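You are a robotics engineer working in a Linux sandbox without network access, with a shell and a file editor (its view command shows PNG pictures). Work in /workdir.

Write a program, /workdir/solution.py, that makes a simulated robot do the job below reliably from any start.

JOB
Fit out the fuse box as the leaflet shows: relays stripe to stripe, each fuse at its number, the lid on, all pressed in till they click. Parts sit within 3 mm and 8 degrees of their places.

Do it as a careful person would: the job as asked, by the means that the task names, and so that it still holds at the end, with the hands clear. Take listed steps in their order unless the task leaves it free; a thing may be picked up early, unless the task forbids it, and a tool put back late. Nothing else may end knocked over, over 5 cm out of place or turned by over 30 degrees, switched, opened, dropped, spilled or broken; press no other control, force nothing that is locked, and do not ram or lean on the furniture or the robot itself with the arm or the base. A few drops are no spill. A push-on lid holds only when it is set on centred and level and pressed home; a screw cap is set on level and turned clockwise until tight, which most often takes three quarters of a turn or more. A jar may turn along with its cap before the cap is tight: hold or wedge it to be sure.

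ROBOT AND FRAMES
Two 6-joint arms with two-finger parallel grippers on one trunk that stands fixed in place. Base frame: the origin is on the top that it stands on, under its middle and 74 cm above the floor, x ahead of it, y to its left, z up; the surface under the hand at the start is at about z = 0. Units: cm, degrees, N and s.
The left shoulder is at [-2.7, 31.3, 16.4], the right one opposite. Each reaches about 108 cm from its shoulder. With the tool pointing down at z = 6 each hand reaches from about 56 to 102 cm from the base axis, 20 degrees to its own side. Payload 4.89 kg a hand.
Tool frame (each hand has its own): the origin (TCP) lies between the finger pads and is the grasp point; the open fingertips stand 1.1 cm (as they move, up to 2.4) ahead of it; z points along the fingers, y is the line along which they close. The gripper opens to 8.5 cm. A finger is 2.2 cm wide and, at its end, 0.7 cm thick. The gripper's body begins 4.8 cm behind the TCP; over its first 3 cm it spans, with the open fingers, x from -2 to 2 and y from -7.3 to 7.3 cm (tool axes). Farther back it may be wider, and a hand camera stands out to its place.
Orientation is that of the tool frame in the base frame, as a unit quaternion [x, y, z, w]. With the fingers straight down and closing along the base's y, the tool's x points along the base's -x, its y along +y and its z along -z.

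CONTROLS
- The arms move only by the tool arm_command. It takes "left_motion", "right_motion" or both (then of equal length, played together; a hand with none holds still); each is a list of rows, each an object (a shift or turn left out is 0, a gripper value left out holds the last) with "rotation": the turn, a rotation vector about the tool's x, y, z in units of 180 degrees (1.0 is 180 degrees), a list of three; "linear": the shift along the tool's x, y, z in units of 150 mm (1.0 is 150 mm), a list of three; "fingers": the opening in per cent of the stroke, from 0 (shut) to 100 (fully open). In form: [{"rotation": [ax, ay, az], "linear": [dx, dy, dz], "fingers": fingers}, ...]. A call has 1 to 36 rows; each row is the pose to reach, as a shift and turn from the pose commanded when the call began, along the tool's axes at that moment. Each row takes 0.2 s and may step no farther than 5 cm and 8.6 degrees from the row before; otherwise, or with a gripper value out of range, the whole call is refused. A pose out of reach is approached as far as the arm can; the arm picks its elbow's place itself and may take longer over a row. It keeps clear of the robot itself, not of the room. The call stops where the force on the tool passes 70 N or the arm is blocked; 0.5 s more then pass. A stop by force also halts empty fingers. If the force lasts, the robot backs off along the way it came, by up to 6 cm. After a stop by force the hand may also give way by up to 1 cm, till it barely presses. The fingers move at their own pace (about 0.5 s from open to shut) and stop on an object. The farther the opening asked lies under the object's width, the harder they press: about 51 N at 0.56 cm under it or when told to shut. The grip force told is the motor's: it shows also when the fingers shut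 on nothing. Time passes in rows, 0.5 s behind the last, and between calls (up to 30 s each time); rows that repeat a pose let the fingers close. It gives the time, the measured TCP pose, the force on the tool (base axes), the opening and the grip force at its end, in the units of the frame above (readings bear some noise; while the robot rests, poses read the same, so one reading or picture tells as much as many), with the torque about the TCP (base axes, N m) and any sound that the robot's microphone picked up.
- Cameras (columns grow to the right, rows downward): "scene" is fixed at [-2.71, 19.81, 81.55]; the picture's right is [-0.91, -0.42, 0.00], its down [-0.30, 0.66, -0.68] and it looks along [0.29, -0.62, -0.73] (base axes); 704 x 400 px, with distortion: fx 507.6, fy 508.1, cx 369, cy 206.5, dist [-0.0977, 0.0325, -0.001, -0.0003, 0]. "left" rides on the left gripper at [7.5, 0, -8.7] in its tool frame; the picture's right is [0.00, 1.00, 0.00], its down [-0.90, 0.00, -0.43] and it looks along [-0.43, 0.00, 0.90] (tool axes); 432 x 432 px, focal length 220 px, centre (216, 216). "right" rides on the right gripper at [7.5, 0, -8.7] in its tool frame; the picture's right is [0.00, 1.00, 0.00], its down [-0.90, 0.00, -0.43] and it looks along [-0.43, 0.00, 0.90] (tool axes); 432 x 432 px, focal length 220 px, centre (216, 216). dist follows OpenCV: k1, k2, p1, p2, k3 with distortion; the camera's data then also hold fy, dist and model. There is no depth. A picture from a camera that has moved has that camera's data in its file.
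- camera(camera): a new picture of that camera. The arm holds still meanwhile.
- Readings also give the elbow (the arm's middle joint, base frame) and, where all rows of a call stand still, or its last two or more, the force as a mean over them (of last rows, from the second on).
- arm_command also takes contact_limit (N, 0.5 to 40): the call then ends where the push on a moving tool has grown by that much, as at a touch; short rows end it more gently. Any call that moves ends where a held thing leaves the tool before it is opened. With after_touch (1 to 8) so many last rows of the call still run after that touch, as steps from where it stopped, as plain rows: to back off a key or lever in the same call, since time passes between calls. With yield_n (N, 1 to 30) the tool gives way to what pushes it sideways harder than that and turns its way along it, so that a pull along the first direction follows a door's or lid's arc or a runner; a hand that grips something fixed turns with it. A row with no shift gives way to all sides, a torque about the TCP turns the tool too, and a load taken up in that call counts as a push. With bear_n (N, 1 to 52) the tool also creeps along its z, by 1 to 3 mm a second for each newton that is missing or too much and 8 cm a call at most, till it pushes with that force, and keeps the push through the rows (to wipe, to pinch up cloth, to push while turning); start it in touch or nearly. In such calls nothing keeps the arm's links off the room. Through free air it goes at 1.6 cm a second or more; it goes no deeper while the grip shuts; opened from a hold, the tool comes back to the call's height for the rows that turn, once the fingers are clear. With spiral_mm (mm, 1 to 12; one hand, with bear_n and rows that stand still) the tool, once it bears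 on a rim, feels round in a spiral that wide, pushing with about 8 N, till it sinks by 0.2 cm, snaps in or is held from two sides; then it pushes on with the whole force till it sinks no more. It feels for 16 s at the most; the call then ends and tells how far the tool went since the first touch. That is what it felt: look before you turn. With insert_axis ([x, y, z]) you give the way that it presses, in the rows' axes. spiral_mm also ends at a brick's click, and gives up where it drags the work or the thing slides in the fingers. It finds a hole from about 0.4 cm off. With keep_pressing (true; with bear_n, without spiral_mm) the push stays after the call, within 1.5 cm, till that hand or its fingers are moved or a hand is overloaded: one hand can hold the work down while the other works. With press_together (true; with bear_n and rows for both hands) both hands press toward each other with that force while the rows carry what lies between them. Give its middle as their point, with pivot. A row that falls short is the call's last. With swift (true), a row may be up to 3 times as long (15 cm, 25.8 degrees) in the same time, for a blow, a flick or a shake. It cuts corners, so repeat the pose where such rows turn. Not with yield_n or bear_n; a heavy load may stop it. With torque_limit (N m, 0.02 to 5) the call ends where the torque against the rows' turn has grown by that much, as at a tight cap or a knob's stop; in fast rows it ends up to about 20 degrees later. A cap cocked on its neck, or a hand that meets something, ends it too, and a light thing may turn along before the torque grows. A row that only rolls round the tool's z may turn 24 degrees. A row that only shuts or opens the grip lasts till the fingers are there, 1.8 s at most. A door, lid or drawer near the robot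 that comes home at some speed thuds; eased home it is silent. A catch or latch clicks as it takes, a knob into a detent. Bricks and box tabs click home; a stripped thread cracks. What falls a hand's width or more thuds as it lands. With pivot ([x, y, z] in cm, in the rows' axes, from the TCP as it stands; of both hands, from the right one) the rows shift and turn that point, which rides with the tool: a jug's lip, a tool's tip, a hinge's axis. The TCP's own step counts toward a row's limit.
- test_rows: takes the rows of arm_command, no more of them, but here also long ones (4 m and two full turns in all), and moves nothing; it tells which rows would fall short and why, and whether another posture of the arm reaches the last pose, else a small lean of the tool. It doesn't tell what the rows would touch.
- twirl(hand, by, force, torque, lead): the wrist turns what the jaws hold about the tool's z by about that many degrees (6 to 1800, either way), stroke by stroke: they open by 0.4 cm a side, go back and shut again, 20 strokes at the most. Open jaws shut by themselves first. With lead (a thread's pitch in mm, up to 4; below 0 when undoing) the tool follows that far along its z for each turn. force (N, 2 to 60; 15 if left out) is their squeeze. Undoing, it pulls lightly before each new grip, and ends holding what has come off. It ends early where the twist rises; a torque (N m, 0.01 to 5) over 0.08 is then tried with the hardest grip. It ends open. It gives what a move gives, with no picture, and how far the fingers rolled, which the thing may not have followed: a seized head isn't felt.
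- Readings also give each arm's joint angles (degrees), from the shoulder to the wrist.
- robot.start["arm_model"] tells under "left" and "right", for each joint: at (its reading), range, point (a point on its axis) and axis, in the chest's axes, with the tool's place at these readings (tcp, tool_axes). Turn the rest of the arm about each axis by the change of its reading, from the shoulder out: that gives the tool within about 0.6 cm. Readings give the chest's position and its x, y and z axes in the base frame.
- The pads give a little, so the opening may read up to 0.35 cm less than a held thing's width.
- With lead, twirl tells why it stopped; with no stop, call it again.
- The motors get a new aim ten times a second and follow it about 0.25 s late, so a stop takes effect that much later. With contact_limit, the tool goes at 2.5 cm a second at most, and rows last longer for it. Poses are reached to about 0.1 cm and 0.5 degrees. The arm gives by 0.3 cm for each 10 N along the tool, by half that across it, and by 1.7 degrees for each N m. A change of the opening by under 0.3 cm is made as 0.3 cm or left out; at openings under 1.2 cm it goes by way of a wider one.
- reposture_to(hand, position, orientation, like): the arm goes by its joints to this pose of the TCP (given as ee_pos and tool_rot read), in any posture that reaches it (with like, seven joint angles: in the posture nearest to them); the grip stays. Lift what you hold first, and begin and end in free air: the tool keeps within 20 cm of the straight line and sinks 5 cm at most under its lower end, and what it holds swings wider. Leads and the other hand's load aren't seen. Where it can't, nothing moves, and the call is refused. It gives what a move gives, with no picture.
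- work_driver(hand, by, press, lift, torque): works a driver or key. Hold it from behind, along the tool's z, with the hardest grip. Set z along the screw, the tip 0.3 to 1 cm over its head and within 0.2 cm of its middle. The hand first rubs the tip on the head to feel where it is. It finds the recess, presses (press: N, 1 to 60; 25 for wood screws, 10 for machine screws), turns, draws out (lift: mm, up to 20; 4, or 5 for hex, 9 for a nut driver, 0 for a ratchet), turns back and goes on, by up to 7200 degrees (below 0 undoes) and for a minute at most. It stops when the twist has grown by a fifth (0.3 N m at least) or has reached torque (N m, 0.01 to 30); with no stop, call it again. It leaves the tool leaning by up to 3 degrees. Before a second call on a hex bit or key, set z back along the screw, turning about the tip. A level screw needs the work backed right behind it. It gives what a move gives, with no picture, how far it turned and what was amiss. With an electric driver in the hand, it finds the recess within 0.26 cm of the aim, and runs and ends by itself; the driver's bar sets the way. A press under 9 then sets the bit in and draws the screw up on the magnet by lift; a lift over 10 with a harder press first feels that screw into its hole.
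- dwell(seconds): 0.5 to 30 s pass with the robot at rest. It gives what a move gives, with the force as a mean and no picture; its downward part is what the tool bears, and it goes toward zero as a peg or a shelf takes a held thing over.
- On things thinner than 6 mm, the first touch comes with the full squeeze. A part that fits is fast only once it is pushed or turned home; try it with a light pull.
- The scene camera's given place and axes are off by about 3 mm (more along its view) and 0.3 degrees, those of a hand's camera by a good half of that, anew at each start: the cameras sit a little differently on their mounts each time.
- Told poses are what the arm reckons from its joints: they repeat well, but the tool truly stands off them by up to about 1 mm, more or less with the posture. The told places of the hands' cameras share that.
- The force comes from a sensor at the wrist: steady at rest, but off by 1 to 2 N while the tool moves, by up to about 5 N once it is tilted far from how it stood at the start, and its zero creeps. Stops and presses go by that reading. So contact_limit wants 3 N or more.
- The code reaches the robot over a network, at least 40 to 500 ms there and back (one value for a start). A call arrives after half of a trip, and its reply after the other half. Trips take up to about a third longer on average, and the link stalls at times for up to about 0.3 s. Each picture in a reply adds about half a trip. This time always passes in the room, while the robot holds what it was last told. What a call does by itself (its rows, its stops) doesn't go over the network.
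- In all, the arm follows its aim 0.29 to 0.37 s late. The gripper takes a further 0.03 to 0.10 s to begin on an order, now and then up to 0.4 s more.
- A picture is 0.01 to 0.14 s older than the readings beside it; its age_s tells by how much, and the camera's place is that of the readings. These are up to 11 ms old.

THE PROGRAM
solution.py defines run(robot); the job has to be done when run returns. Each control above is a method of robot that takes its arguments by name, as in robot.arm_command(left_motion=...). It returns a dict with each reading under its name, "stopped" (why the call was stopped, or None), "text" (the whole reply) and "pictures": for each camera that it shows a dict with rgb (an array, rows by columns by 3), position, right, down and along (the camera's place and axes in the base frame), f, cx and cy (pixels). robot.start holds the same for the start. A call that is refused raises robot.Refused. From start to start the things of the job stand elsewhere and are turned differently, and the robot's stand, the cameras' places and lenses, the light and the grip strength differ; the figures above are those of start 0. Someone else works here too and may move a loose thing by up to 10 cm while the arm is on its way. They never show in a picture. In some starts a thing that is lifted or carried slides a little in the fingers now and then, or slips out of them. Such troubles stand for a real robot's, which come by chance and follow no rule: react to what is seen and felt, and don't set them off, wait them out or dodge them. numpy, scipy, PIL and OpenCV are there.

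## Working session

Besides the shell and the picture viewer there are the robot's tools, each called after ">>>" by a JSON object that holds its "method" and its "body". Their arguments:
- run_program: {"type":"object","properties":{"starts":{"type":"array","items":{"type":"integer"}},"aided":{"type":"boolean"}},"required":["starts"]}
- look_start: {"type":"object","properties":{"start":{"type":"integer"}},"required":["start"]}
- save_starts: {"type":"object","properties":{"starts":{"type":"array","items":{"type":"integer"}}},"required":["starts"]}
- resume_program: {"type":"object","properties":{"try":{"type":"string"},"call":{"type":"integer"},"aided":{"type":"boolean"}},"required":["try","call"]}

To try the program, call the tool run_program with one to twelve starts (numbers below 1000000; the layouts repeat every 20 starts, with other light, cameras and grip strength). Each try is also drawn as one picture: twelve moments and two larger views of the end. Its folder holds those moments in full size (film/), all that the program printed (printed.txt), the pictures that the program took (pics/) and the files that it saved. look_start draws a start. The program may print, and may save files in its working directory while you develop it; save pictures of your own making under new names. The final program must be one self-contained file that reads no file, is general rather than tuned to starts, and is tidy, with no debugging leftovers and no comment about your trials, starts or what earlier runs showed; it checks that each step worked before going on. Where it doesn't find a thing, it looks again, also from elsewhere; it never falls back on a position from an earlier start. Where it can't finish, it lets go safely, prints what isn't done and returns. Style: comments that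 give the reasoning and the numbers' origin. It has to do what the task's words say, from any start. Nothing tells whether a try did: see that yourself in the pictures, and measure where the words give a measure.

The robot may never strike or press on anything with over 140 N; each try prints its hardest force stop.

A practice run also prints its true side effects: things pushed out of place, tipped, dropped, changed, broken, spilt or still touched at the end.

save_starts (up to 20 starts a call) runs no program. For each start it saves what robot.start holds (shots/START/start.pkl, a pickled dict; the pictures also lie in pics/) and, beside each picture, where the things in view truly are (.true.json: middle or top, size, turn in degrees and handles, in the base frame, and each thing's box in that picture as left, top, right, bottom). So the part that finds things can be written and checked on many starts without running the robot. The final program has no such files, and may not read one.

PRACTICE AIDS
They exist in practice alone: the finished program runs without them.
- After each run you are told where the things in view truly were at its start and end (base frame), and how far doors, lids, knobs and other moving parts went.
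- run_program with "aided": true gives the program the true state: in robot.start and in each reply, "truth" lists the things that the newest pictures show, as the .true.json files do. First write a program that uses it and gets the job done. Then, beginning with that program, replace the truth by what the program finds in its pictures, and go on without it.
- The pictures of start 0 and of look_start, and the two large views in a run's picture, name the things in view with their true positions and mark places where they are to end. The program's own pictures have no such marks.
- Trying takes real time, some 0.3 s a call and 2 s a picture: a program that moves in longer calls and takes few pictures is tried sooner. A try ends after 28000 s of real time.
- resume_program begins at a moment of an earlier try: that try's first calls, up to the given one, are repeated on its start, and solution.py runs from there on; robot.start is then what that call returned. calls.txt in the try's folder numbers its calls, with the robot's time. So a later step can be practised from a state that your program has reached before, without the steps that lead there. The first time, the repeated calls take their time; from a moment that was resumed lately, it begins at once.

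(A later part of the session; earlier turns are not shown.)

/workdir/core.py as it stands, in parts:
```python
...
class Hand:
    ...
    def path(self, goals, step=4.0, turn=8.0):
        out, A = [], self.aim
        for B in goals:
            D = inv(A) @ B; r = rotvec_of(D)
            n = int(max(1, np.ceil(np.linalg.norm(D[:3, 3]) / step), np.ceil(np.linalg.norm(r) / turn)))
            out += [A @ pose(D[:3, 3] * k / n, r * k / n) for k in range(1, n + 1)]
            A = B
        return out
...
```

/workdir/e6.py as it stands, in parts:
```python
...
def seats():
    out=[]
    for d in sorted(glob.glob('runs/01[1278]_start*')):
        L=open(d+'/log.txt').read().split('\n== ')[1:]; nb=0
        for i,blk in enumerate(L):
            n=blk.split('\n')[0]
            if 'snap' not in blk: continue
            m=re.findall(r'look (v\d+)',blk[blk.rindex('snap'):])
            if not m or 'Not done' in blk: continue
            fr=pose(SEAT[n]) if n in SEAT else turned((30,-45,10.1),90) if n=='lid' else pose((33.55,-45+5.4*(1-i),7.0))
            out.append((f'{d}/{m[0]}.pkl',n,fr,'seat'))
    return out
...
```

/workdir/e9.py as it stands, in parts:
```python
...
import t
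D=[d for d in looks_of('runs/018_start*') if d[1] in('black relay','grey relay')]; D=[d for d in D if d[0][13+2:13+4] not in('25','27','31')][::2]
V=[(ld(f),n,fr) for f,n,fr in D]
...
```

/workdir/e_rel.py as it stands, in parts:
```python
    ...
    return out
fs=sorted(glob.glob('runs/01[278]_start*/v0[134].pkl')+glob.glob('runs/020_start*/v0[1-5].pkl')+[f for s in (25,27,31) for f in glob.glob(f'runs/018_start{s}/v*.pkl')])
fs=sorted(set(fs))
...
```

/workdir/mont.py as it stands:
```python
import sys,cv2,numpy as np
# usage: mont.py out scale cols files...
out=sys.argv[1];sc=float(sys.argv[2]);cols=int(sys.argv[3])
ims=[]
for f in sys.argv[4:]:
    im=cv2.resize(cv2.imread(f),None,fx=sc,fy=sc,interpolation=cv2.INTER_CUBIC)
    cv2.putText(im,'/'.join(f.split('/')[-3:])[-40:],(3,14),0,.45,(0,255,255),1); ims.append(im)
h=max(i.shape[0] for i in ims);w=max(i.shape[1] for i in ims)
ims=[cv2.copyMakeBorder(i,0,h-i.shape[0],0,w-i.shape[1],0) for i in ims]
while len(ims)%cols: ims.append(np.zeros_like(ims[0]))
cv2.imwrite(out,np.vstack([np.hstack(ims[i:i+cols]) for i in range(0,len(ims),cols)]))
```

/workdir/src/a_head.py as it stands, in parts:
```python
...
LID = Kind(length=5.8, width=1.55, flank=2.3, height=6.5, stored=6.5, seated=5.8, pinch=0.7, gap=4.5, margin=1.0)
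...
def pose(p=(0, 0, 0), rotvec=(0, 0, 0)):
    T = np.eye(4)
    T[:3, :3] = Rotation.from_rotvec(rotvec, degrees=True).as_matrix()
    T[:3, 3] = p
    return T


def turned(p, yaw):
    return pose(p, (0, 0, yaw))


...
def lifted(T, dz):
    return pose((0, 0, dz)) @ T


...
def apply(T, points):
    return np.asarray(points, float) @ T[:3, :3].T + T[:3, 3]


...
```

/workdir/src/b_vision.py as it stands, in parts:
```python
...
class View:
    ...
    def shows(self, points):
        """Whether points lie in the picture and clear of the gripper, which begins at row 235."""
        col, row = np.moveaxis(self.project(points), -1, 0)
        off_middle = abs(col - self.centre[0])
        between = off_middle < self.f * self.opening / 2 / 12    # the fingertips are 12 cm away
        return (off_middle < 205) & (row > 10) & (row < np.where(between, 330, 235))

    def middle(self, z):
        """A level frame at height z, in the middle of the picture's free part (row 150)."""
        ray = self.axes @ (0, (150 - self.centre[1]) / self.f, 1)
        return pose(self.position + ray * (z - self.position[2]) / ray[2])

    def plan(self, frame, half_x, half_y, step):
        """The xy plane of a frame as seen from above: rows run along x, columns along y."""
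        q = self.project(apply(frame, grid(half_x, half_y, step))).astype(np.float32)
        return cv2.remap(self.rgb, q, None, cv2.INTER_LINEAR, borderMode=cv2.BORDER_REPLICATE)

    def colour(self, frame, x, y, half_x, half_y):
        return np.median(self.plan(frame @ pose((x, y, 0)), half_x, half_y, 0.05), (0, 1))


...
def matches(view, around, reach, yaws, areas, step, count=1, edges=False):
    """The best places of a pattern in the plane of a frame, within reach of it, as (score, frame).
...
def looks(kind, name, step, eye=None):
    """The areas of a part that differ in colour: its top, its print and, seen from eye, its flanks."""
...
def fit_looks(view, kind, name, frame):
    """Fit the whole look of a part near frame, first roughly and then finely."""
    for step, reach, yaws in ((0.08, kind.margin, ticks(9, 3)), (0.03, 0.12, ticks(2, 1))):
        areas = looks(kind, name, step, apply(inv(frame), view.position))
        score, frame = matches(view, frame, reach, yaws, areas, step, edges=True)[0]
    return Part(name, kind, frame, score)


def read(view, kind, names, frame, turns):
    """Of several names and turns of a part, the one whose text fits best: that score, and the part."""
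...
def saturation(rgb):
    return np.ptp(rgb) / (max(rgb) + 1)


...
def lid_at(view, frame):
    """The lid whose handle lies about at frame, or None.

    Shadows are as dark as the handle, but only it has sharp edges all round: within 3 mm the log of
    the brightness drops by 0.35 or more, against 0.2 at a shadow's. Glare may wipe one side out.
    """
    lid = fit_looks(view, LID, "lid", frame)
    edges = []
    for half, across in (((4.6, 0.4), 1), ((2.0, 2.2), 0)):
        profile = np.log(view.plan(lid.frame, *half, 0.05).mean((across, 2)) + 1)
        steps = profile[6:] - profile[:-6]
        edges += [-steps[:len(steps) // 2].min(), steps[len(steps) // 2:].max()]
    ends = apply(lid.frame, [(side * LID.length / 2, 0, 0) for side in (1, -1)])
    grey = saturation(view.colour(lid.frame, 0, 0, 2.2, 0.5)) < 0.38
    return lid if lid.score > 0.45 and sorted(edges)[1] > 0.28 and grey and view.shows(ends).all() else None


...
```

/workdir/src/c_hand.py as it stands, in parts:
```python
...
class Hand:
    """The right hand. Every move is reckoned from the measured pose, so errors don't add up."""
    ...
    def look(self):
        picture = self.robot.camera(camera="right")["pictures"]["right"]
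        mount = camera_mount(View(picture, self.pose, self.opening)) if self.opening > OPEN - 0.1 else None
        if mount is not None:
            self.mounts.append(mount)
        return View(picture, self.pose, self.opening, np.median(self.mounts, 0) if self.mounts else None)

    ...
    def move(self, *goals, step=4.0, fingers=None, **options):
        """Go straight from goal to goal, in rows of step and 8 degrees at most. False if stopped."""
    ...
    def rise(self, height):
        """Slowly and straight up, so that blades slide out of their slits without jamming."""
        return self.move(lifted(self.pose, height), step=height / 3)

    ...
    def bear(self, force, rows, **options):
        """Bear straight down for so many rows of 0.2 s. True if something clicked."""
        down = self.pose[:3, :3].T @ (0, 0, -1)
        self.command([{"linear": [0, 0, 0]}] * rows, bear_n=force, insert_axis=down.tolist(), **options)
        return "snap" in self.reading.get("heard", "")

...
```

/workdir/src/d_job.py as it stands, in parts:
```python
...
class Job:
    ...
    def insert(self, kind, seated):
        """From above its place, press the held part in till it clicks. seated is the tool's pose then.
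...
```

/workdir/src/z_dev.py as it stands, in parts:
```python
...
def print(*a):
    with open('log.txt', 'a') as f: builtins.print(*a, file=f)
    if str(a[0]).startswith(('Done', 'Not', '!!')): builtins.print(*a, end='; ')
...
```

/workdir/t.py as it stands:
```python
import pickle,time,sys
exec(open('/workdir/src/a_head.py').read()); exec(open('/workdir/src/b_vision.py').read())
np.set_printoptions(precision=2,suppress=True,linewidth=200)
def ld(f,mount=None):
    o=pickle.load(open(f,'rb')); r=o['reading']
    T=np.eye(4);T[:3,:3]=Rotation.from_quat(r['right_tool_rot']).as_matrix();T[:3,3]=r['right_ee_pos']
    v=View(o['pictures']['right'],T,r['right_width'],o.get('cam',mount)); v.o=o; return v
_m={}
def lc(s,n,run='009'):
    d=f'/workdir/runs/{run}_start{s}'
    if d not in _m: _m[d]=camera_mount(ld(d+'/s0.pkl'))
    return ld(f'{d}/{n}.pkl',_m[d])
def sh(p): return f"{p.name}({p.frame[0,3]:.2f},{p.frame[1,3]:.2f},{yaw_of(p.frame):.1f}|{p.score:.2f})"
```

```bash
cd /workdir; python3 mont.py /tmp/m.png 1.2 2 runs/022_start41/v25.png runs/022_start41/v26.png runs/022_start41/v27.png runs/022_start41/v28.png; grep -n -A200 "== fuse 70" runs/022_start39/log.txt | cut -c1-230 | head -90
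```

```text
135:== fuse 70
136-  plan fuse 70(23.20,-27.34,4.0,-1.0|0.86) lean 10 yaws -1 0
137-  261s n11 [ 23.48 -27.33   9.24] err [0.02 0.01 0.06] F [0.0, -0.6, -0.2] w 1.95   
138-  look v20 [ 23.48 -27.33   9.24] 
139-    reads fuse 70(23.09,-27.31,4.0,1.0|0.78)
140-  close fuse 70(23.09,-27.31,4.0,1.0|0.78)
141-  265s n5 [ 23.37 -27.27   4.7 ] err [0.02 0.03 0.02] F [-0.1, -0.8, -0.5] w 1.95 ['contact_limit']  
142-  267s n2 [ 23.37 -27.27   4.7 ] err [0. 0. 0.] F [0.2, -0.5, -0.3] w 0.93   
143-  269s n5 [ 23.32 -27.27   6.74] err [-0.05  0.    0.04] F [0.1, -0.4, -1.1] w 0.93   
144-  272s n12 [ 28.18 -49.05  10.77] err [ 0.07 -0.02 -0.03] F [0.1, -0.6, -0.9] w 0.93   
145-  274s n3 [ 28.15 -48.99  10.08] err [ 0.04  0.04 -0.02] F [0.1, -0.6, -0.4] w 0.93 ['contact_limit']  
146-  278s n18 [ 28.14 -49.04   6.96] err [-0.01 -0.05 -3.12] F [-11.2, 6.8, 44.9] w 0.93 ['bear_n']  
147-  281s n8 [ 28.13 -49.04   6.97] err [-0.01  0.    0.01] F [-0.8, -0.6, 3.6] w 0.93 ['bear_n']  
148-!! no click 45
149-  288s n3 [ 28.12 -49.05   6.97] err [-0.01 -0.01  0.  ] F [0.0, -0.8, 1.1] w 0.93 ['bear_n'] {'went': [-0.01, -0.01, 0.0]} STOP : it sank and bears again, or is held from two sides; the commanded pose is now the measured one
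150-  292s n18 [ 28.13 -49.05   6.96] err [ 0.01  0.   -0.01] F [-13.6, 8.5, 53.0] w 0.93 ['bear_n']  
151-  295s n8 [ 28.12 -49.05   6.97] err [-0.01  0.    0.01] F [-0.9, -0.2, 2.7] w 0.93 ['bear_n']  
152-!! no click 52
153-  297s n5 [ 28.09 -49.03   9.64] err [-0.03  0.02 -0.13] F [0.3, -0.6, -1.2] w 0.93   
154-  299s n3 [ 28.09 -49.03  10.07] err [-0.02 -0.   -0.03] F [0.4, -0.5, -0.9] w 0.93 ['contact_limit']  
155-  304s n18 [ 28.14 -49.01   6.97] err [ 0.05  0.02 -3.1 ] F [-11.1, 6.5, 44.6] w 0.93 ['bear_n']  
156-  306s n8 [ 28.14 -49.01   6.98] err [0.   0.   0.01] F [-0.7, -0.7, 3.2] w 0.93 ['bear_n']  
157-!! no click 45
158-  313s n3 [ 28.02 -49.04   6.96] err [-0.12 -0.03 -0.02] F [0.3, -0.7, 1.1] w 0.93 ['bear_n'] {'went': [-0.13, 0.0, -0.02]} STOP : it sank and bears again, or is held from two sides; the commanded pose is now the measured one
159-  317s n18 [ 28.03 -49.05   6.95] err [ 0.01 -0.01 -0.01] F [-13.6, 9.0, 52.9] w 0.93 ['bear_n']  
160-  320s n8 [ 28.02 -49.05   6.96] err [-0.01  0.    0.01] F [-0.7, -0.2, 2.9] w 0.93 ['bear_n']  
161-!! no click 52
162-  322s n5 [ 28.02 -49.     9.65] err [ 0.    0.05 -0.11] F [0.4, -0.7, -1.1] w 0.93   
163-  324s n3 [ 28.14 -49.06  10.14] err [ 0.03 -0.03  0.04] F [0.4, -0.6, -1.0] w 0.93 ['contact_limit']  
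164-  328s n18 [ 28.12 -49.05   6.98] err [-0.02  0.01 -3.16] F [-11.6, 6.7, 44.5] w 0.93 ['bear_n']  
165-  331s n8 [ 28.12 -49.05   6.98] err [0. 0. 0.] F [-1.1, -0.7, 3.2] w 0.93 ['bear_n']  
166-!! no click 45
167-  338s n3 [ 28.04 -49.     6.97] err [-0.08  0.05 -0.01] F [0.0, -1.3, 0.6] w 0.93 ['bear_n'] {'went': [-0.11, 0.02, -0.01]} STOP : it sank and bears again, or is held from two sides; the commanded pose is now the measured one
168-  342s n18 [ 28.05 -49.01   6.96] err [ 0.01 -0.01 -0.01] F [-13.6, 8.1, 53.2] w 0.93 ['bear_n']  
169-  345s n8 [ 28.04 -49.     6.97] err [-0.01  0.01  0.01] F [-0.9, -0.2, 3.2] w 0.93 ['bear_n']  
170-!! no click 52
171-  347s n4 [ 28.04 -49.03   9.61] err [ 0.   -0.03 -0.16] F [0.0, -0.8, -0.8] w 0.93   
172-  348s n3 [ 28.09 -49.03  10.12] err [-0.02 -0.    0.02] F [0.1, -0.5, -1.0] w 0.93 ['contact_limit']  
173-!! put back [ 28.09 -49.03  10.12]
174-  350s n5 [ 28.13 -48.97  12.13] err [0.04 0.06 0.01] F [0.2, -0.6, -1.1] w 0.93   
175-  354s n12 [ 23.22 -27.31   8.07] err [-0.15 -0.04 -0.13] F [0.4, -0.8, -0.8] w 0.93   
176-  356s n3 [ 23.36 -27.29   7.47] err [-0.01 -0.02 -0.03] F [0.3, -0.6, -0.4] w 0.93 ['contact_limit']  
177-  358s n7 [ 23.42 -27.3    4.7 ] err [ 0.05 -0.03  0.  ] F [0.3, -0.3, -0.5] w 0.93 ['contact_limit']  
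178-  360s n2 [ 23.42 -27.3    4.7 ] err [0. 0. 0.] F [0.2, -0.5, -0.7] w 1.95   
179-  361s n4 [ 23.42 -27.3    9.23] err [0.   0.   0.03] F [0.3, -0.5, -0.7] w 1.95   
180-  plan fuse 50(23.20,-17.69,4.0,2.0|0.87) lean 10 yaws 2 0
181-  364s n6 [ 23.45 -17.66   9.19] err [-0.01  0.02  0.01] F [0.3, -0.8, -0.3] w 1.95   
182-  look v21 [ 23.45 -17.66   9.19] 
183-    reads fuse 50(23.12,-17.69,4.0,1.0|0.80)
184-  close fuse 50(23.12,-17.69,4.0,1.0|0.80)
185-!! renamed fuse 50 > fuse 50 for fuse 70
186-  368s n7 [ 27.93 -21.98  19.98] err [-0.07  0.02 -0.02] F [0.5, -0.6, -0.7] w 8.49   
187-  look v22 [ 27.93 -21.98  19.98] [ 7.58 -0.12 -8.77]
188-  plan fuse 70(23.22,-27.26,4.0,2.0|0.83) lean 10 yaws 2 0
189-  375s n6 [ 23.49 -27.23   9.16] err [ 0.01  0.03 -0.02] F [0.2, -0.9, -0.4] w 1.95   
190-  look v23 [ 23.49 -27.23   9.16] 
191-    reads fuse 70(23.19,-27.30,4.0,2.0|0.78)
192-  close fuse 70(23.19,-27.30,4.0,2.0|0.78)
193-  378s n5 [ 23.49 -27.28   4.71] err [0.04 0.01 0.03] F [0.0, -0.8, -0.2] w 1.95 ['contact_limit']  
194-  380s n2 [ 23.48 -27.27   4.72] err [-0.01  0.01  0.01] F [0.3, -0.9, 0.1] w 0.93   
195-  382s n5 [ 23.45 -27.3    6.68] err [-0.03 -0.03 -0.04] F [0.1, -0.6, -0.9] w 0.93   
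196-  386s n12 [ 28.1  -49.06  10.82] err [-0.02 -0.03 -0.  ] F [0.4, -0.6, -0.2] w 0.93   
197-  387s n3 [ 28.09 -49.03  10.13] err [-0.03 -0.    0.01] F [0.3, -0.7, -0.4] w 0.93 ['contact_limit']  
198-  392s n18 [ 28.16 -49.05   7.29] err [ 0.07 -0.02 -2.84] F [-8.9, 6.6, 46.8] w 0.93 ['bear_n'] {'heard': 'snap'} 
199-  394s n8 [ 28.15 -49.04   7.3 ] err [-0.01  0.01  0.01] F [3.6, -1.7, -0.6] w 0.93 ['bear_n']  
200-  396s n2 [ 28.06 -49.03   7.31] err [-0.09  0.01  0.01] F [0.5, -2.6, -0.8] w 1.95   
201-  398s n4 [ 28.06 -48.99  11.79] err [ 0.    0.04 -0.02] F [0.1, -0.5, -0.9] w 1.95   
202-  look v24 [ 28.06 -48.99  11.79] 
203-    reads fuse 70(27.83,-49.03,6.6,-0.0|0.74)
204-== fuse 50
205-  plan fuse 50(23.15,-17.67,4.0,3.0|0.85) lean 10 yaws 3 0
206-  403s n12 [ 23.36 -17.68   9.27] err [-0.05 -0.03  0.09] F [0.3, -0.6, -0.9] w 1.95   
207-  look v25 [ 23.36 -17.68   9.27] 
208-    reads fuse 50(23.10,-17.70,4.0,1.0|0.82)
209-  close fuse 50(23.10,-17.70,4.0,1.0|0.82)
210-  407s n5 [ 23.49 -17.7    4.68] err [ 0.13 -0.    0.  ] F [-0.1, -0.4, 0.0] w 1.95 ['contact_limit']  
211-  408s n2 [ 23.48 -17.7    4.68] err [-0.01  0.    0.  ] F [-0.1, -0.4, 0.0] w 0.93   
212-  410s n4 [ 23.46 -17.72   6.68] err [-0.02 -0.02  0.  ] F [-0.2, -0.9, -0.7] w 0.93   
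213-  414s n14 [ 28.1  -51.73  10.82] err [-0.1  -0.    0.04] F [0.3, -0.5, -0.5] w 0.93   
214-  416s n3 [ 28.24 -51.7   10.12] err [0.04 0.03 0.04] F [0.2, -0.3, -0.4] w 0.93 ['contact_limit']  
215-  420s n18 [ 28.2  -51.76   7.26] err [-0.04 -0.06 -2.86] F [-13.5, 6.0, 44.0] w 0.93 ['bear_n'] {'heard': 'snap'} 
216-  423s n8 [ 28.2  -51.76   7.26] err [0. 0. 0.] F [-1.3, 0.5, 3.4] w 0.93 ['bear_n']  
217-  424s n2 [ 28.23 -51.8    7.18] err [ 0.03 -0.04 -0.08] F [0.2, -1.7, 0.1] w 1.95   
218-  426s n4 [ 28.21 -51.7   11.69] err [-0.02  0.1   0.01] F [0.0, -0.5, -0.5] w 1.95   
219-  look v26 [ 28.21 -51.7   11.69] 
220-    reads fuse 50(27.86,-51.78,6.6,1.0|0.78)
221-== lid
222-  plan lid(28.53,-67.14,6.5,84.0|0.79) lean 0 yaws 84 90
223-  432s n16 [ 28.55 -67.16  11.83] err [ 0.02 -0.02  0.03] F [0.0, 0.0, -0.5] w 4.47   
224-  look v27 [ 28.55 -67.16  11.83] 
```

View /tmp/m.png

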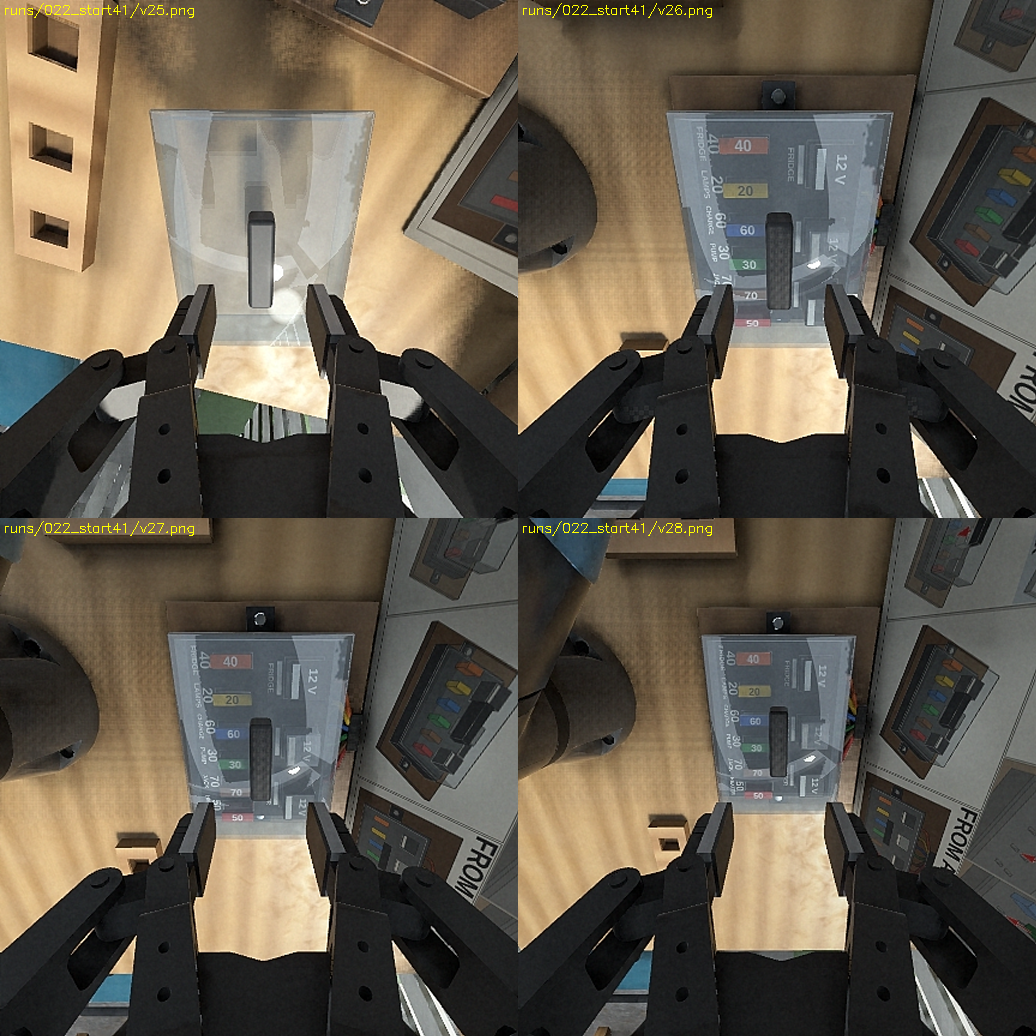

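```bash
cd /workdir && cat > /tmp/a.py <<'E'
import sys; sys.path.insert(0,'/workdir')
from t import *
import glob,re
def info(view,frame):
    lid = fit_looks(view, LID, "lid", frame)
    edges = []
    for half, across in (((4.6, 0.4), 1), ((2.0, 2.2), 0)):
        profile = np.log(view.plan(lid.frame, *half, 0.05).mean((across, 2)) + 1)
        steps = profile[6:] - profile[:-6]
        edges += [-steps[:len(steps) // 2].min(), steps[len(steps) // 2:].max()]
    ends = apply(lid.frame, [(side * LID.length / 2, 0, 0) for side in (1, -1)])
    return sh(lid), np.array(edges), round(float(saturation(view.colour(lid.frame, 0, 0, 2.2, 0.5))),2), view.shows(ends)
for d in sorted(glob.glob('runs/02[12]_start*')+glob.glob('runs/018_start*')):
    L=open(d+'/log.txt').read()
    if '== lid' not in L: continue
    blk=L[L.rindex("'snap'"):]
    if L.rindex("'snap'")<L.rindex('== lid'): continue
    for n in re.findall(r'look (v\d+)',blk):
        print(d,n,*info(ld(f'{d}/{n}.pkl'),turned((30,-45,10.1),90)))
E
python3 /tmp/a.py; grep -n "" runs/022_start39/calls.txt | sed -n 150,200p | cut -c1-150
```

```text
runs/018_start23 v24 lid(29.97,-44.92,90.0|0.75) [0.75 0.97 0.95 0.69] 0.15 [ True  True]
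runs/018_start24 v24 lid(29.97,-45.00,90.0|0.79) [0.73 0.97 1.12 0.97] 0.05 [ True  True]
runs/018_start26 v24 lid(29.97,-44.95,90.0|0.71) [0.71 0.89 0.86 0.89] 0.09 [ True  True]
runs/018_start28 v24 lid(30.05,-44.97,90.0|0.67) [0.71 0.7  0.83 0.86] 0.15 [ True  True]
runs/018_start29 v24 lid(30.00,-45.05,90.0|0.75) [0.77 0.96 0.92 0.91] 0.18 [ True  True]
runs/018_start30 v24 lid(30.00,-45.00,90.0|0.70) [0.7  0.74 0.71 0.72] 0.09 [ True  True]
runs/018_start32 v24 lid(29.97,-45.00,90.0|0.79) [0.84 0.8  0.95 0.87] 0.11 [ True  True]
runs/018_start33 v24 lid(30.00,-45.03,90.0|0.73) [0.8  0.87 0.78 0.73] 0.05 [ True  True]
runs/018_start34 v24 lid(30.00,-44.97,90.0|0.71) [0.84 0.89 0.81 0.7 ] 0.2 [ True  True]
runs/021_start25 v26 lid(29.97,-45.11,90.0|0.62) [0.78 0.73 0.75 0.78] 0.15 [ True  True]
runs/021_start31 v27 lid(29.97,-44.95,90.0|0.71) [0.64 0.83 0.96 0.77] 0.04 [ True  True]
runs/022_start27 v27 lid(30.03,-44.92,90.0|0.71) [0.48 0.67 0.77 0.77] 0.03 [ True  True]
runs/022_start35 v25 lid(29.95,-45.03,90.0|0.62) [0.71 0.73 0.7  0.81] 0.03 [ True  True]
runs/022_start36 v27 lid(29.95,-45.16,90.0|0.73) [0.84 0.78 0.87 0.89] 0.24 [ True  True]
runs/022_start37 v26 lid(30.00,-45.03,90.0|0.75) [0.76 0.79 0.83 0.8 ] 0.17 [ True  True]
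runs/022_start38 v25 lid(30.03,-45.03,90.0|0.78) [0.8  0.69 0.77 0.76] 0.16 [ True  True]
runs/022_start39 v28 lid(30.03,-45.08,90.0|0.68) [0.85 0.88 0.84 0.77] 0.18 [ True  True]
runs/022_start40 v26 lid(30.05,-44.97,90.0|0.67) [0.7  0.7  0.77 0.67] 0.15 [ True  True]
runs/022_start41 v26 lid(30.00,-44.84,90.0|0.37) [0.43 0.99 1.01 0.57] 0.04 [ True  True]
runs/022_start41 v27 lid(29.95,-44.84,90.0|0.42) [0.5  0.71 0.75 0.75] 0.05 [ True  True]
runs/022_start41 v28 lid(29.95,-44.84,90.0|0.44) [0.5  0.74 0.65 0.67] 0.06 [ True  True]
runs/022_start42 v25 lid(29.97,-44.97,90.0|0.69) [0.66 0.93 0.88 0.78] 0.16 [ True  True]
runs/022_start43 v33 lid(30.03,-44.97,90.0|0.72) [0.69 0.88 0.85 0.72] 0.05 [ True  True]
runs/022_start44 v25 lid(30.03,-44.92,90.0|0.69) [0.64 0.81 0.78 0.87] 0.13 [ True  True]
runs/022_start45 v25 lid(30.00,-45.16,90.0|0.66) [0.69 0.8  0.83 0.8 ] 0.03 [ True  True]
150:150 355.5 s arm_command
151:151 357.9 s arm_command
152:152 359.5 s arm_command
153:153 361.3 s arm_command
154:154 361.6 s test_rows
155:155 362.0 s test_rows
156:156 364.2 s arm_command
157:157 364.6 s camera
158:158 365.2 s test_rows
159:159 367.7 s arm_command
160:160 368.0 s camera
161:161 371.5 s test_rows
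162:162 371.8 s test_rows
163:163 374.6 s arm_command
164:164 375.0 s camera
165:165 378.5 s arm_command
166:166 380.1 s arm_command
167:167 382.2 s arm_command
168:168 385.6 s arm_command
169:169 387.2 s arm_command
170:170 391.9 s arm_command
171:171 394.5 s arm_command
172:172 396.1 s arm_command
173:173 397.9 s arm_command
174:174 398.3 s camera
175:175 399.1 s test_rows
176:176 399.5 s test_rows
177:177 402.9 s arm_command
178:178 403.3 s camera
179:179 406.7 s arm_command
180:180 408.3 s arm_command
181:181 410.1 s arm_command
182:182 413.9 s arm_command
183:183 415.5 s arm_command
184:184 420.1 s arm_command
185:185 422.7 s arm_command
186:186 424.3 s arm_command
187:187 426.1 s arm_command
188:188 426.5 s camera
189:189 427.1 s test_rows
190:190 427.5 s test_rows
191:191 431.7 s arm_command
192:192 432.1 s camera
193:193 435.4 s arm_command
194:194 437.0 s arm_command
195:195 438.9 s arm_command
196:196 441.8 s arm_command
197:197 444.0 s arm_command
198:198 448.6 s arm_command
199:199 451.3 s arm_command
200:200 452.9 s arm_command
```

```bash
cd /workdir && grep -A60 "== lid" runs/022_start36/log.txt | cut -c1-200; cat src/x_exp.py
```

```text
== lid
  plan lid(27.41,-70.40,6.5,75.0|0.83) lean 0 yaws 75 90
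  315s n16 [ 27.38 -70.36  11.92] err [-0.03  0.04  0.1 ] F [-0.3, 0.2, 0.3] w 4.47   
  look v24 [ 27.38 -70.36  11.92] 
    reads lid(27.47,-70.50,6.5,75.0|0.81)
  close lid(27.47,-70.50,6.5,75.0|0.81)
  319s n5 [ 27.48 -70.48   7.34] err [0.01 0.02 0.02] F [1.0, -0.1, 0.6] w 4.47 ['contact_limit']  
  320s n2 [ 27.47 -70.47   7.36] err [-0.01  0.01  0.02] F [-0.6, 0.7, 1.7] w 1.6   
  322s n4 [ 27.48 -70.47   9.29] err [ 0.01  0.   -0.07] F [0.4, -0.1, -1.7] w 1.6   
  324s n12 [ 28.12 -65.21  16.03] err [ -1.78 -20.18   0.07] F [0.3, -0.5, 0.5] w 0.0   STOP : the held thing left the tool; the commanded pose is now the measured one
!! slipped [ 28.12 -65.21  16.03]
  326s n2 [ 28.13 -65.2   16.01] err [ 0.01  0.01 -0.02] F [-0.2, -0.6, 0.2] w 4.55   
  328s n4 [ 28.14 -65.21  20.52] err [ 0.01 -0.01  0.01] F [0.0, 0.1, -0.5] w 4.55   
  332s n14 [ 27.96 -67.96  23.98] err [-0.04  0.04 -0.02] F [-0.5, 1.0, 0.8] w 8.53   
  look v25 [ 27.96 -67.96  23.98] [ 7.37  0.13 -8.55]
  plan lid(28.03,-70.54,6.5,70.0|0.79) lean 0 yaws 70 90
  338s n12 [ 28.09 -70.59  11.84] err [ 0.06 -0.05  0.02] F [-0.3, 0.2, 0.2] w 4.53   
  look v26 [ 28.09 -70.59  11.84] 
    reads lid(28.09,-70.70,6.5,70.0|0.82)
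  close lid(28.09,-70.70,6.5,70.0|0.82)
  342s n5 [ 28.05 -70.73   7.35] err [-0.04 -0.03  0.03] F [0.1, 0.5, 0.4] w 4.53 ['contact_limit']  
  344s n2 [ 28.04 -70.72   7.37] err [-0.01  0.01  0.02] F [-0.9, 0.3, 0.1] w 1.6   
  346s n5 [ 28.06 -70.73   9.37] err [ 0.02 -0.01 -0.  ] F [0.2, 0.6, -1.6] w 1.6   
  349s n12 [ 29.84 -45.16  16.05] err [-0.06 -0.06  0.08] F [0.4, 0.1, -1.1] w 1.6   
  352s n4 [ 29.87 -45.04  13.78] err [-0.03  0.06  0.01] F [-0.2, 0.0, -0.9] w 1.6 ['contact_limit']  
  356s n18 [ 29.96 -45.17  10.98] err [ 0.09 -0.13 -2.8 ] F [-9.5, 5.8, 45.4] w 1.6 ['bear_n'] {'heard': 'snap'} 
  359s n8 [ 29.95 -45.17  10.97] err [-0.01  0.   -0.01] F [1.2, -2.9, 3.8] w 1.6 ['bear_n']  
  361s n2 [ 29.95 -45.16  10.97] err [0.   0.01 0.  ] F [-0.3, 0.1, 0.3] w 4.53   
  363s n4 [ 29.87 -45.1   15.37] err [-0.08  0.06 -0.1 ] F [0.0, 0.3, -0.2] w 4.53   
  look v27 [ 29.87 -45.1   15.37] 
    reads lid(29.93,-45.17,10.1,90.0|0.74)
Done: three relays, six fuses and the lid have clicked in.
  365s n4 [ 29.89 -45.08  23.98] err [ 0.02  0.02 -0.02] F [0.4, 0.6, -0.6] w 4.53   
def run(robot):
    hand = Hand(robot)
    def at(T, level=20, fingers=OPEN):
        ok = hand.reaches(hand.route(hand.pose, T, level))
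        if ok: hand.travel(T, level, fingers=fingers)
        return ok
    def snap(tag):
        v = hand.look(); print('##', _n[0], tag, round(float(v.rgb.mean()), 1), round(float((v.rgb.min(2) > 245).mean()), 3))
    at(tool_pose((33, -45, 22), 0, 12)); snap('box')
    at(tool_pose((28, -68, 24), 0, 12)); snap('look0'); snap('look1')
    robot.dwell(seconds=3); snap('look2')
    grip = tool_pose((0, 0, -1.0), 0, 10) @ pose((0, 0, -1.5))
    rel = pose((14.5, -74.5, 4.4))
    for h in (12, 8, 4.5, 2):
        at(lifted(rel @ grip, h), 9, 4.1 if h < 12 else OPEN); snap(f'close{h}')
    for lean in (-10, 25, 40):
        grip = tool_pose((0, 0, -1.0), 0, lean) @ pose((0, 0, -1.5))
        if at(lifted(rel @ grip, 4.5), 9, 4.1): snap(f'lean{lean}')
    for yaw in (-90, -45, 45):
        grip = tool_pose((0, 0, -1.0), yaw, 10) @ pose((0, 0, -1.5))
        if at(lifted(rel @ grip, 6), 12, 4.1): snap(f'yaw{yaw}')
```

```bash
cd /workdir && cat > lid_stats.py <<'E'
from t import *
import glob,re,multiprocessing as mp
cv2.setNumThreads(1)
def info(view,frame):
    lid = fit_looks(view, LID, "lid", frame)
    edges = []
    for half, across in (((4.6, 0.4), 1), ((2.0, 2.2), 0)):
        profile = np.log(view.plan(lid.frame, *half, 0.05).mean((across, 2)) + 1)
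        steps = profile[6:] - profile[:-6]
        edges += [-steps[:len(steps) // 2].min(), steps[len(steps) // 2:].max()]
    ends = apply(lid.frame, [(side * LID.length / 2, 0, 0) for side in (1, -1)])
    return lid, np.array(edges), float(saturation(view.colour(lid.frame, 0, 0, 2.2, 0.5))), view.shows(ends).all()
def job(d):
    L=open(d+'/log.txt').read(); out=[]
    if '== lid' not in L: return out
    blk=L[L.rindex('== lid'):]
    P=[tuple(map(float,m)) for m in re.findall(r'(?:plan|close) lid\(([-\d.]+),([-\d.]+),[-\d.]+,([-\d.]+)',blk)]
    if not P: return out
    for n in ('v01','v03','v04'):
        v=ld(f'{d}/{n}.pkl'); step=LID.margin/3.2
        for s,fr in matches(v,v.middle(6.5),22,np.arange(0,180,15),looks(LID,'00',step),step,10):
            if s>0.25:
                lid,e,sat,shown=info(v,fr)
                x,y=lid.frame[0,3]-30,lid.frame[1,3]+45
                if x>-5.8 and abs(y)<(20 if x>5.8 else 8.2): continue
                true=any(np.hypot(lid.frame[0,3]-a,lid.frame[1,3]-b)<1.0 for a,b,c in P)
                out.append((d,n,'far',true,sh(lid),lid.score,e,sat,shown))
    for n,a,b,c in re.findall(r'look (v\d+)[^\n]*\n(?:    reads[^\n]*\n)?  close lid\(([-\d.]+),([-\d.]+),[-\d.]+,([-\d.]+)',blk):
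        v=ld(f'{d}/{n}.pkl'); lid,e,sat,shown=info(v,turned((float(a),float(b),6.5),float(c)))
        out.append((d,n,'close',True,sh(lid),lid.score,e,sat,shown))
    return out
with mp.Pool(2) as P: R=sum(P.map(job,sorted(glob.glob('runs/02[12]_start*')+glob.glob('runs/01[278]_start*'))),[])
pickle.dump(R,open('/tmp/lidstats.pkl','wb'))
ok=[r for r in R if r[7]<0.38 and r[8]]
key=lambda r:r[5]+sorted(r[6])[1]
print('true'); 
for r in sorted([r for r in ok if r[3]],key=key)[:12]: print(r[0][5:],r[1],r[2],r[4],r[6],round(r[7],2),round(key(r),2))
print('false',len([r for r in ok if not r[3]]))
for r in sorted([r for r in ok if not r[3]],key=key)[::-1][:22]: print(r[0][5:],r[1],r[2],r[4],r[6],round(r[7],2),round(key(r),2))
print('true rejected'); 
for r in [r for r in R if r[3] and r not in ok]: print(r[0][5:],r[1],r[2],r[4],r[6],round(r[7],2),r[8])
E
sed -i "s/if r\[3\] and r not in ok\]/if r[3] and not (r[7]<0.38 and r[8])]/" lid_stats.py; time python3 lid_stats.py; sed -n 120,132p runs/022_start39/calls.txt
```

```text
true
021_start31 v04 far lid(28.94,-71.87,115.0|0.70) [0.12 0.45 0.36 0.37] 0.08 1.06
021_start25 v04 far lid(25.59,-71.44,85.0|0.70) [0.36 0.59 0.34 0.48] 0.02 1.06
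022_start40 v04 far lid(31.41,-71.80,90.0|0.73) [0.25 0.64 0.34 0.62] 0.04 1.07
022_start41 v04 far lid(29.63,-69.87,110.0|0.63) [0.3  0.92 0.54 0.52] 0.01 1.15
022_start27 v04 far lid(27.03,-71.21,105.0|0.85) [0.31 0.46 0.34 0.39] 0.09 1.19
018_start34 v04 far lid(31.00,-70.95,89.0|0.69) [0.58 0.54 0.54 0.52] 0.15 1.23
022_start41 v25 close lid(29.64,-69.81,110.0|0.51) [0.31 0.77 0.72 0.97] 0.02 1.24
022_start38 v04 far lid(29.33,-72.55,81.0|0.72) [0.64 0.57 0.56 0.44] 0.15 1.28
021_start31 v26 close lid(29.01,-72.02,115.0|0.79) [0.24 0.87 0.52 0.57] 0.1 1.31
022_start27 v26 close lid(27.11,-71.31,105.0|0.82) [0.35 0.76 0.5  0.69] 0.1 1.32
021_start25 v25 close lid(25.51,-71.52,85.0|0.66) [0.79 0.87 0.67 0.44] 0.05 1.33
018_start28 v04 far lid(30.75,-69.30,96.0|0.66) [0.79 0.71 0.67 0.36] 0.15 1.33
false 547
021_start25 v01 far lid(17.64,-56.39,-0.0|0.33) [0.44 0.49 0.57 0.36] 0.37 0.77
012_start20 v03 far lid(26.42,-20.17,90.0|0.51) [0.02 0.25 0.22 0.9 ] 0.32 0.73
012_start22 v01 far lid(19.24,-32.91,-0.0|0.41) [0.3  0.1  0.3  0.82] 0.3 0.7
012_start19 v03 far lid(26.42,-20.00,90.0|0.49) [0.03 0.21 0.2  0.91] 0.38 0.7
018_start29 v03 far lid(26.36,-20.03,90.0|0.49) [0.03 0.2  0.23 1.  ] 0.35 0.7
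017_start22 v01 far lid(19.17,-32.93,-0.0|0.44) [0.25 0.1  0.34 0.86] 0.27 0.7
022_start40 v03 far lid(26.36,-19.80,90.0|0.51) [0.02 0.18 0.21 0.81] 0.36 0.69
022_start42 v03 far lid(26.39,-20.13,90.0|0.49) [0.02 0.19 0.23 0.88] 0.35 0.68
022_start37 v03 far lid(26.33,-20.15,90.0|0.48) [0.02 0.22 0.19 0.82] 0.35 0.68
012_start17 v03 far lid(26.39,-20.20,90.0|0.47) [0.02 0.21 0.23 0.91] 0.38 0.67
018_start28 v01 far lid(19.30,-32.82,-0.0|0.40) [0.27 0.13 0.35 0.84] 0.34 0.67
012_start17 v01 far lid(19.08,-32.99,-0.0|0.45) [0.22 0.06 0.29 0.83] 0.33 0.67
022_start39 v03 far lid(26.42,-19.90,90.0|0.48) [0.03 0.18 0.24 1.15] 0.32 0.67
022_start42 v01 far lid(19.20,-32.99,1.0|0.44) [0.23 0.07 0.36 0.89] 0.3 0.66
018_start29 v01 far lid(19.23,-32.94,-0.0|0.43) [0.22 0.09 0.27 0.77] 0.32 0.66
012_start20 v01 far lid(19.22,-32.92,-0.0|0.39) [0.32 0.08 0.27 0.78] 0.32 0.66
018_start32 v01 far lid(19.37,-32.94,-0.0|0.42) [0.24 0.03 0.25 0.83] 0.33 0.65
012_start21 v01 far lid(19.23,-32.87,-0.0|0.42) [0.23 0.05 0.24 0.83] 0.27 0.65
022_start39 v01 far lid(19.17,-32.93,-0.0|0.42) [0.23 0.08 0.36 0.78] 0.32 0.65
021_start25 v01 far lid(20.53,-32.95,-0.0|0.40) [0.25 0.12 0.24 0.83] 0.37 0.65
022_start44 v01 far lid(19.13,-32.85,-0.0|0.42) [0.22 0.06 0.26 0.81] 0.33 0.65
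017_start22 v03 far lid(26.24,-19.78,90.0|0.47) [0.02 0.18 0.19 0.86] 0.32 0.64
true rejected
012_start22 v01 far lid(32.38,-66.91,90.0|0.53) [0.01 0.97 0.79 0.47] 0.2 False
018_start24 v01 far lid(28.36,-68.39,110.0|0.55) [0.12 0.54 0.77 0.72] 0.05 False
018_start33 v01 far lid(29.38,-67.64,76.0|0.43) [0.04 0.69 0.73 0.54] 0.04 False
022_start39 v01 far lid(28.62,-66.70,84.0|0.59) [0.01 1.14 0.62 0.81] 0.09 False
022_start42 v01 far lid(32.48,-67.31,90.0|0.68) [0.65 0.84 0.79 0.6 ] 0.16 False
022_start44 v01 far lid(28.03,-68.04,111.0|0.31) [0.15 0.48 0.71 0.66] 0.12 False
120 261.2 s arm_command
121 261.6 s camera
122 265.2 s arm_command
123 266.8 s arm_command
124 268.8 s arm_command
125 272.2 s arm_command
126 273.8 s arm_command
127 278.4 s arm_command
128 281.0 s arm_command
129 287.9 s arm_command
130 292.5 s arm_command
131 295.1 s arm_command
132 297.2 s arm_command
real	1m28.267s
user	2m38.848s
sys	0m1.478s
```

```bash
cd /workdir && python3 - <<'E'
p='src/b_vision.py'; s=open(p).read()
old=s[s.index('    Shadows are as dark as the handle'):s.index('    lid = fit_looks(view, LID')]
new='''    Shadows are as dark as the handle, but only it has sharp edges all round: within 3 mm the log of
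    the brightness drops by 0.35 or more, against 0.2 at a shadow's. Glare may wipe one side out, so
    the second weakest counts. That drop and the outline's score add up to 0.95 or more even over the
    dark, crowded box; the racks' corners stay under 0.8.
    """
'''
s=s.replace(old,new)
s=s.replace('''    return lid if lid.score > 0.45 and sorted(edges)[1] > 0.28 and grey and view.shows(ends).all() else None
''','''    drop = sorted(edges)[1]
    return lid if drop > 0.28 and drop + lid.score > 0.87 and grey and view.shows(ends).all() else None
''')
open(p,'w').write(s)
E
cat > src/x_exp.py <<'E'
def run(robot):
    hand = Hand(robot)
    def snap(tag):
        r = robot.camera(camera="right"); v = hand.look()
        print('##', tag, hand.pose[:3, 3], [(t.get('name'), t) for t in r.get('truth', []) if 'brown' in str(t.get('name')) or '70' in str(t.get('name'))])
    snap('before')
    T = hand.pose
    for k in range(12):
        hand.bear(45, 1) if False else hand.move(lifted(T, -1.4 - 0.15 * k), step=1.0)
        print('  z', hand.pose[2, 3], hand.reading['right_ft_force'], hand.reading.get('heard'))
        if k in (3, 7, 11): snap(f'k{k}')
    hand.rise(3.5); snap('after')
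E
cat src/a_head.py src/b_vision.py src/c_hand.py src/d_job.py src/z_dev.py src/x_exp.py > solution.py; python3 -m py_compile solution.py
```

```text
(no output)
```

>>> {"method": "resume_program", "body": {"try": "022_start39", "call": 126, "aided": true}}

```text
start 39: the program ran to its end; ended at 298 s after 23 calls; force stops 0; side effects: fb fuse is still touched; picture: runs/023_start39/film.png
truly, at the start (base frame, cm): orange fuse middle [16.9, -27.3, 2.3], turned -90.0 degrees; yellow fuse middle [16.9, -17.7, 2.3], turned -90.0 degrees; blue fuse middle [23.1, -22.5, 2.3], turned -90.0 degrees; green fuse middle [16.9, -22.5, 2.3], turned -90.0 degrees; brown fuse middle [23.1, -27.3, 2.3], turned -90.0 degrees; red fuse middle [23.1, -17.7, 2.3], turned -90.0 degrees; black relay middle [14.5, -62.5, 2.6], turned -90.0 degrees; grey relay middle [14.5, -74.5, 2.6], turned -90.0 degrees; black relay middle [14.5, -68.5, 2.6], turned -90.0 degrees; fuse box lid middle [28.5, -67.1, 3.3], turned -96.0 degrees; ball mast middle [26.5, 3.0, 5.3], turned -90.0 degrees; brass finial middle [27.5, 10.0, 2.1], turned -90.0 degrees; vane arrow middle [35.0, 19.5, 2.5], turned -90.0 degrees; vane bearing middle [18.5, 3.0, 0.5], turned -90.0 degrees; east arm middle [27.9, 24.2, 4.3], turned -90.0 degrees; compass cover middle [20.0, 10.0, 0.6], turned -90.0 degrees
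truly, at the end (base frame, cm): orange fuse middle [27.8, -38.2, 4.9], turned -90.0 degrees; yellow fuse middle [27.8, -40.9, 4.9], turned -90.0 degrees; blue fuse middle [27.8, -43.6, 4.9], turned -90.0 degrees; green fuse middle [27.8, -46.4, 4.9], turned -90.0 degrees; brown fuse middle [27.9, -49.0, 7.5], turned -90.0 degrees; red fuse middle [23.1, -17.7, 2.3], turned -90.0 degrees; black relay middle [33.5, -39.6, 5.2], turned -90.0 degrees; grey relay middle [33.5, -45.0, 5.2], turned -90.0 degrees; black relay middle [33.5, -50.4, 5.2], turned -90.0 degrees; fuse box lid middle [28.5, -67.1, 3.3], turned -96.0 degrees; leaflet middle [50.0, -45.2, 13.3], turned -91.0 degrees; vane arrow middle [35.0, 19.5, 2.5], turned -90.0 degrees; east arm middle [27.9, 24.2, 4.3], turned -90.0 degrees; brass finial middle [27.5, 10.0, 2.1], turned -90.0 degrees; ball mast middle [26.5, 3.0, 5.3], turned -90.0 degrees; west arm middle [22.3, 23.3, 4.3], turned -90.0 degrees
```

```bash
cd /workdir && cut -c1-420 runs/023_start39/log.txt; ls runs/023_start39; python3 mont.py /tmp/m.png 1.0 3 runs/023_start39/v0[1-5].png
```

```text
  look v01 [ 28.15 -49.01  10.1 ] 
## before [ 28.15 -49.01  10.1 ] [('brown fuse', {'name': 'brown fuse', 'centre': [27.9, -49.0, 7.7], 'size': [1.0, 3.0, 3.4], 'yaw': -90.0, 'tilt': 0, 'foot_top_z': [6.0, 9.4]})]
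  276s n3 [ 28.13 -48.96   8.71] err [-0.02  0.05  0.01] F [0.0, -0.7, -0.5] w 0.93   
  z 8.71 [0.0, -0.7, -0.5] None
  278s n2 [ 28.12 -48.99   8.59] err [-0.03  0.02  0.04] F [-0.2, -0.6, -0.4] w 0.93   
  z 8.59 [-0.2, -0.6, -0.4] None
  279s n2 [ 28.21 -49.02   8.38] err [ 0.06 -0.01 -0.02] F [-0.1, -0.7, -0.4] w 0.93   
  z 8.38 [-0.1, -0.7, -0.4] None
  281s n2 [ 28.16 -49.02   8.29] err [ 0.01 -0.01  0.04] F [-0.7, 0.0, 1.5] w 0.93   
  z 8.29 [-0.7, 0.0, 1.5] None
  look v02 [ 28.16 -49.02   8.29] 
## k3 [ 28.16 -49.02   8.29] [('brown fuse', {'name': 'brown fuse', 'centre': [27.8, -49.1, 5.8], 'size': [1.0, 3.0, 3.4], 'yaw': -90.0, 'tilt': 0, 'foot_top_z': [4.1, 7.6]})]
  283s n2 [ 28.17 -49.02   8.24] err [ 0.02 -0.01  0.14] F [-1.5, 0.1, 4.6] w 0.93   
  z 8.24 [-1.5, 0.1, 4.6] None
  284s n2 [ 28.13 -49.03   7.95] err [-0.02 -0.02  0.  ] F [-2.1, 1.0, 6.2] w 0.93   
  z 7.95 [-2.1, 1.0, 6.2] None
  286s n2 [ 28.11 -49.02   7.91] err [-0.04 -0.01  0.11] F [-2.8, 1.8, 7.7] w 0.93   
  z 7.91 [-2.8, 1.8, 7.7] None
  287s n2 [ 28.14 -49.03   7.8 ] err [-0.01 -0.02  0.15] F [-3.4, 2.1, 11.8] w 0.93   
  z 7.8 [-3.4, 2.1, 11.8] None
  look v03 [ 28.14 -49.03   7.8 ] 
## k7 [ 28.14 -49.03   7.8 ] [('brown fuse', {'name': 'brown fuse', 'centre': [27.8, -49.0, 5.4], 'size': [1.0, 3.0, 3.4], 'yaw': -90.0, 'tilt': 0, 'foot_top_z': [3.7, 7.1]})]
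  290s n2 [ 28.12 -49.05   7.54] err [-0.03 -0.04  0.04] F [-5.4, -1.6, 13.7] w 0.93   
  z 7.54 [-5.4, -1.6, 13.7] None
  291s n2 [ 28.11 -49.02   7.33] err [-0.04 -0.01 -0.02] F [-6.3, -0.6, 15.0] w 0.93  {'heard': 'snap'} 
  z 7.33 [-6.3, -0.6, 15.0] snap
  293s n2 [ 28.11 -49.     7.33] err [-0.04  0.01  0.13] F [-10.7, -2.5, 18.6] w 0.93   
  z 7.33 [-10.7, -2.5, 18.6] None
  294s n2 [ 28.11 -49.02   7.33] err [-0.04 -0.01  0.28] F [-15.5, 0.0, 28.8] w 0.93   
  z 7.33 [-15.5, 0.0, 28.8] None
  look v04 [ 28.11 -49.02   7.33] 
## k11 [ 28.11 -49.02   7.33] [('brown fuse', {'name': 'brown fuse', 'centre': [27.8, -49.1, 4.9], 'size': [1.0, 3.0, 3.4], 'yaw': -90.0, 'tilt': 0, 'foot_top_z': [3.2, 6.6]})]
  297s n4 [ 28.21 -48.93   9.97] err [ 0.1   0.09 -0.86] F [0.1, -0.8, -0.9] w 0.93  {'heard': 'pop'} 
  look v05 [ 28.21 -48.93   9.97] 
## after [ 28.21 -48.93   9.97] [('brown fuse', {'name': 'brown fuse', 'centre': [27.9, -49.0, 7.5], 'size': [1.0, 3.0, 3.4], 'yaw': -90.0, 'tilt': 0, 'foot_top_z': [5.8, 9.3]})]
calls.txt
film
film.png
log.txt
pics
printed.txt
solution.py
v01.pkl
v01.png
v02.pkl
v02.png
v03.pkl
v03.png
v04.pkl
v04.png
v05.pkl
v05.png
```

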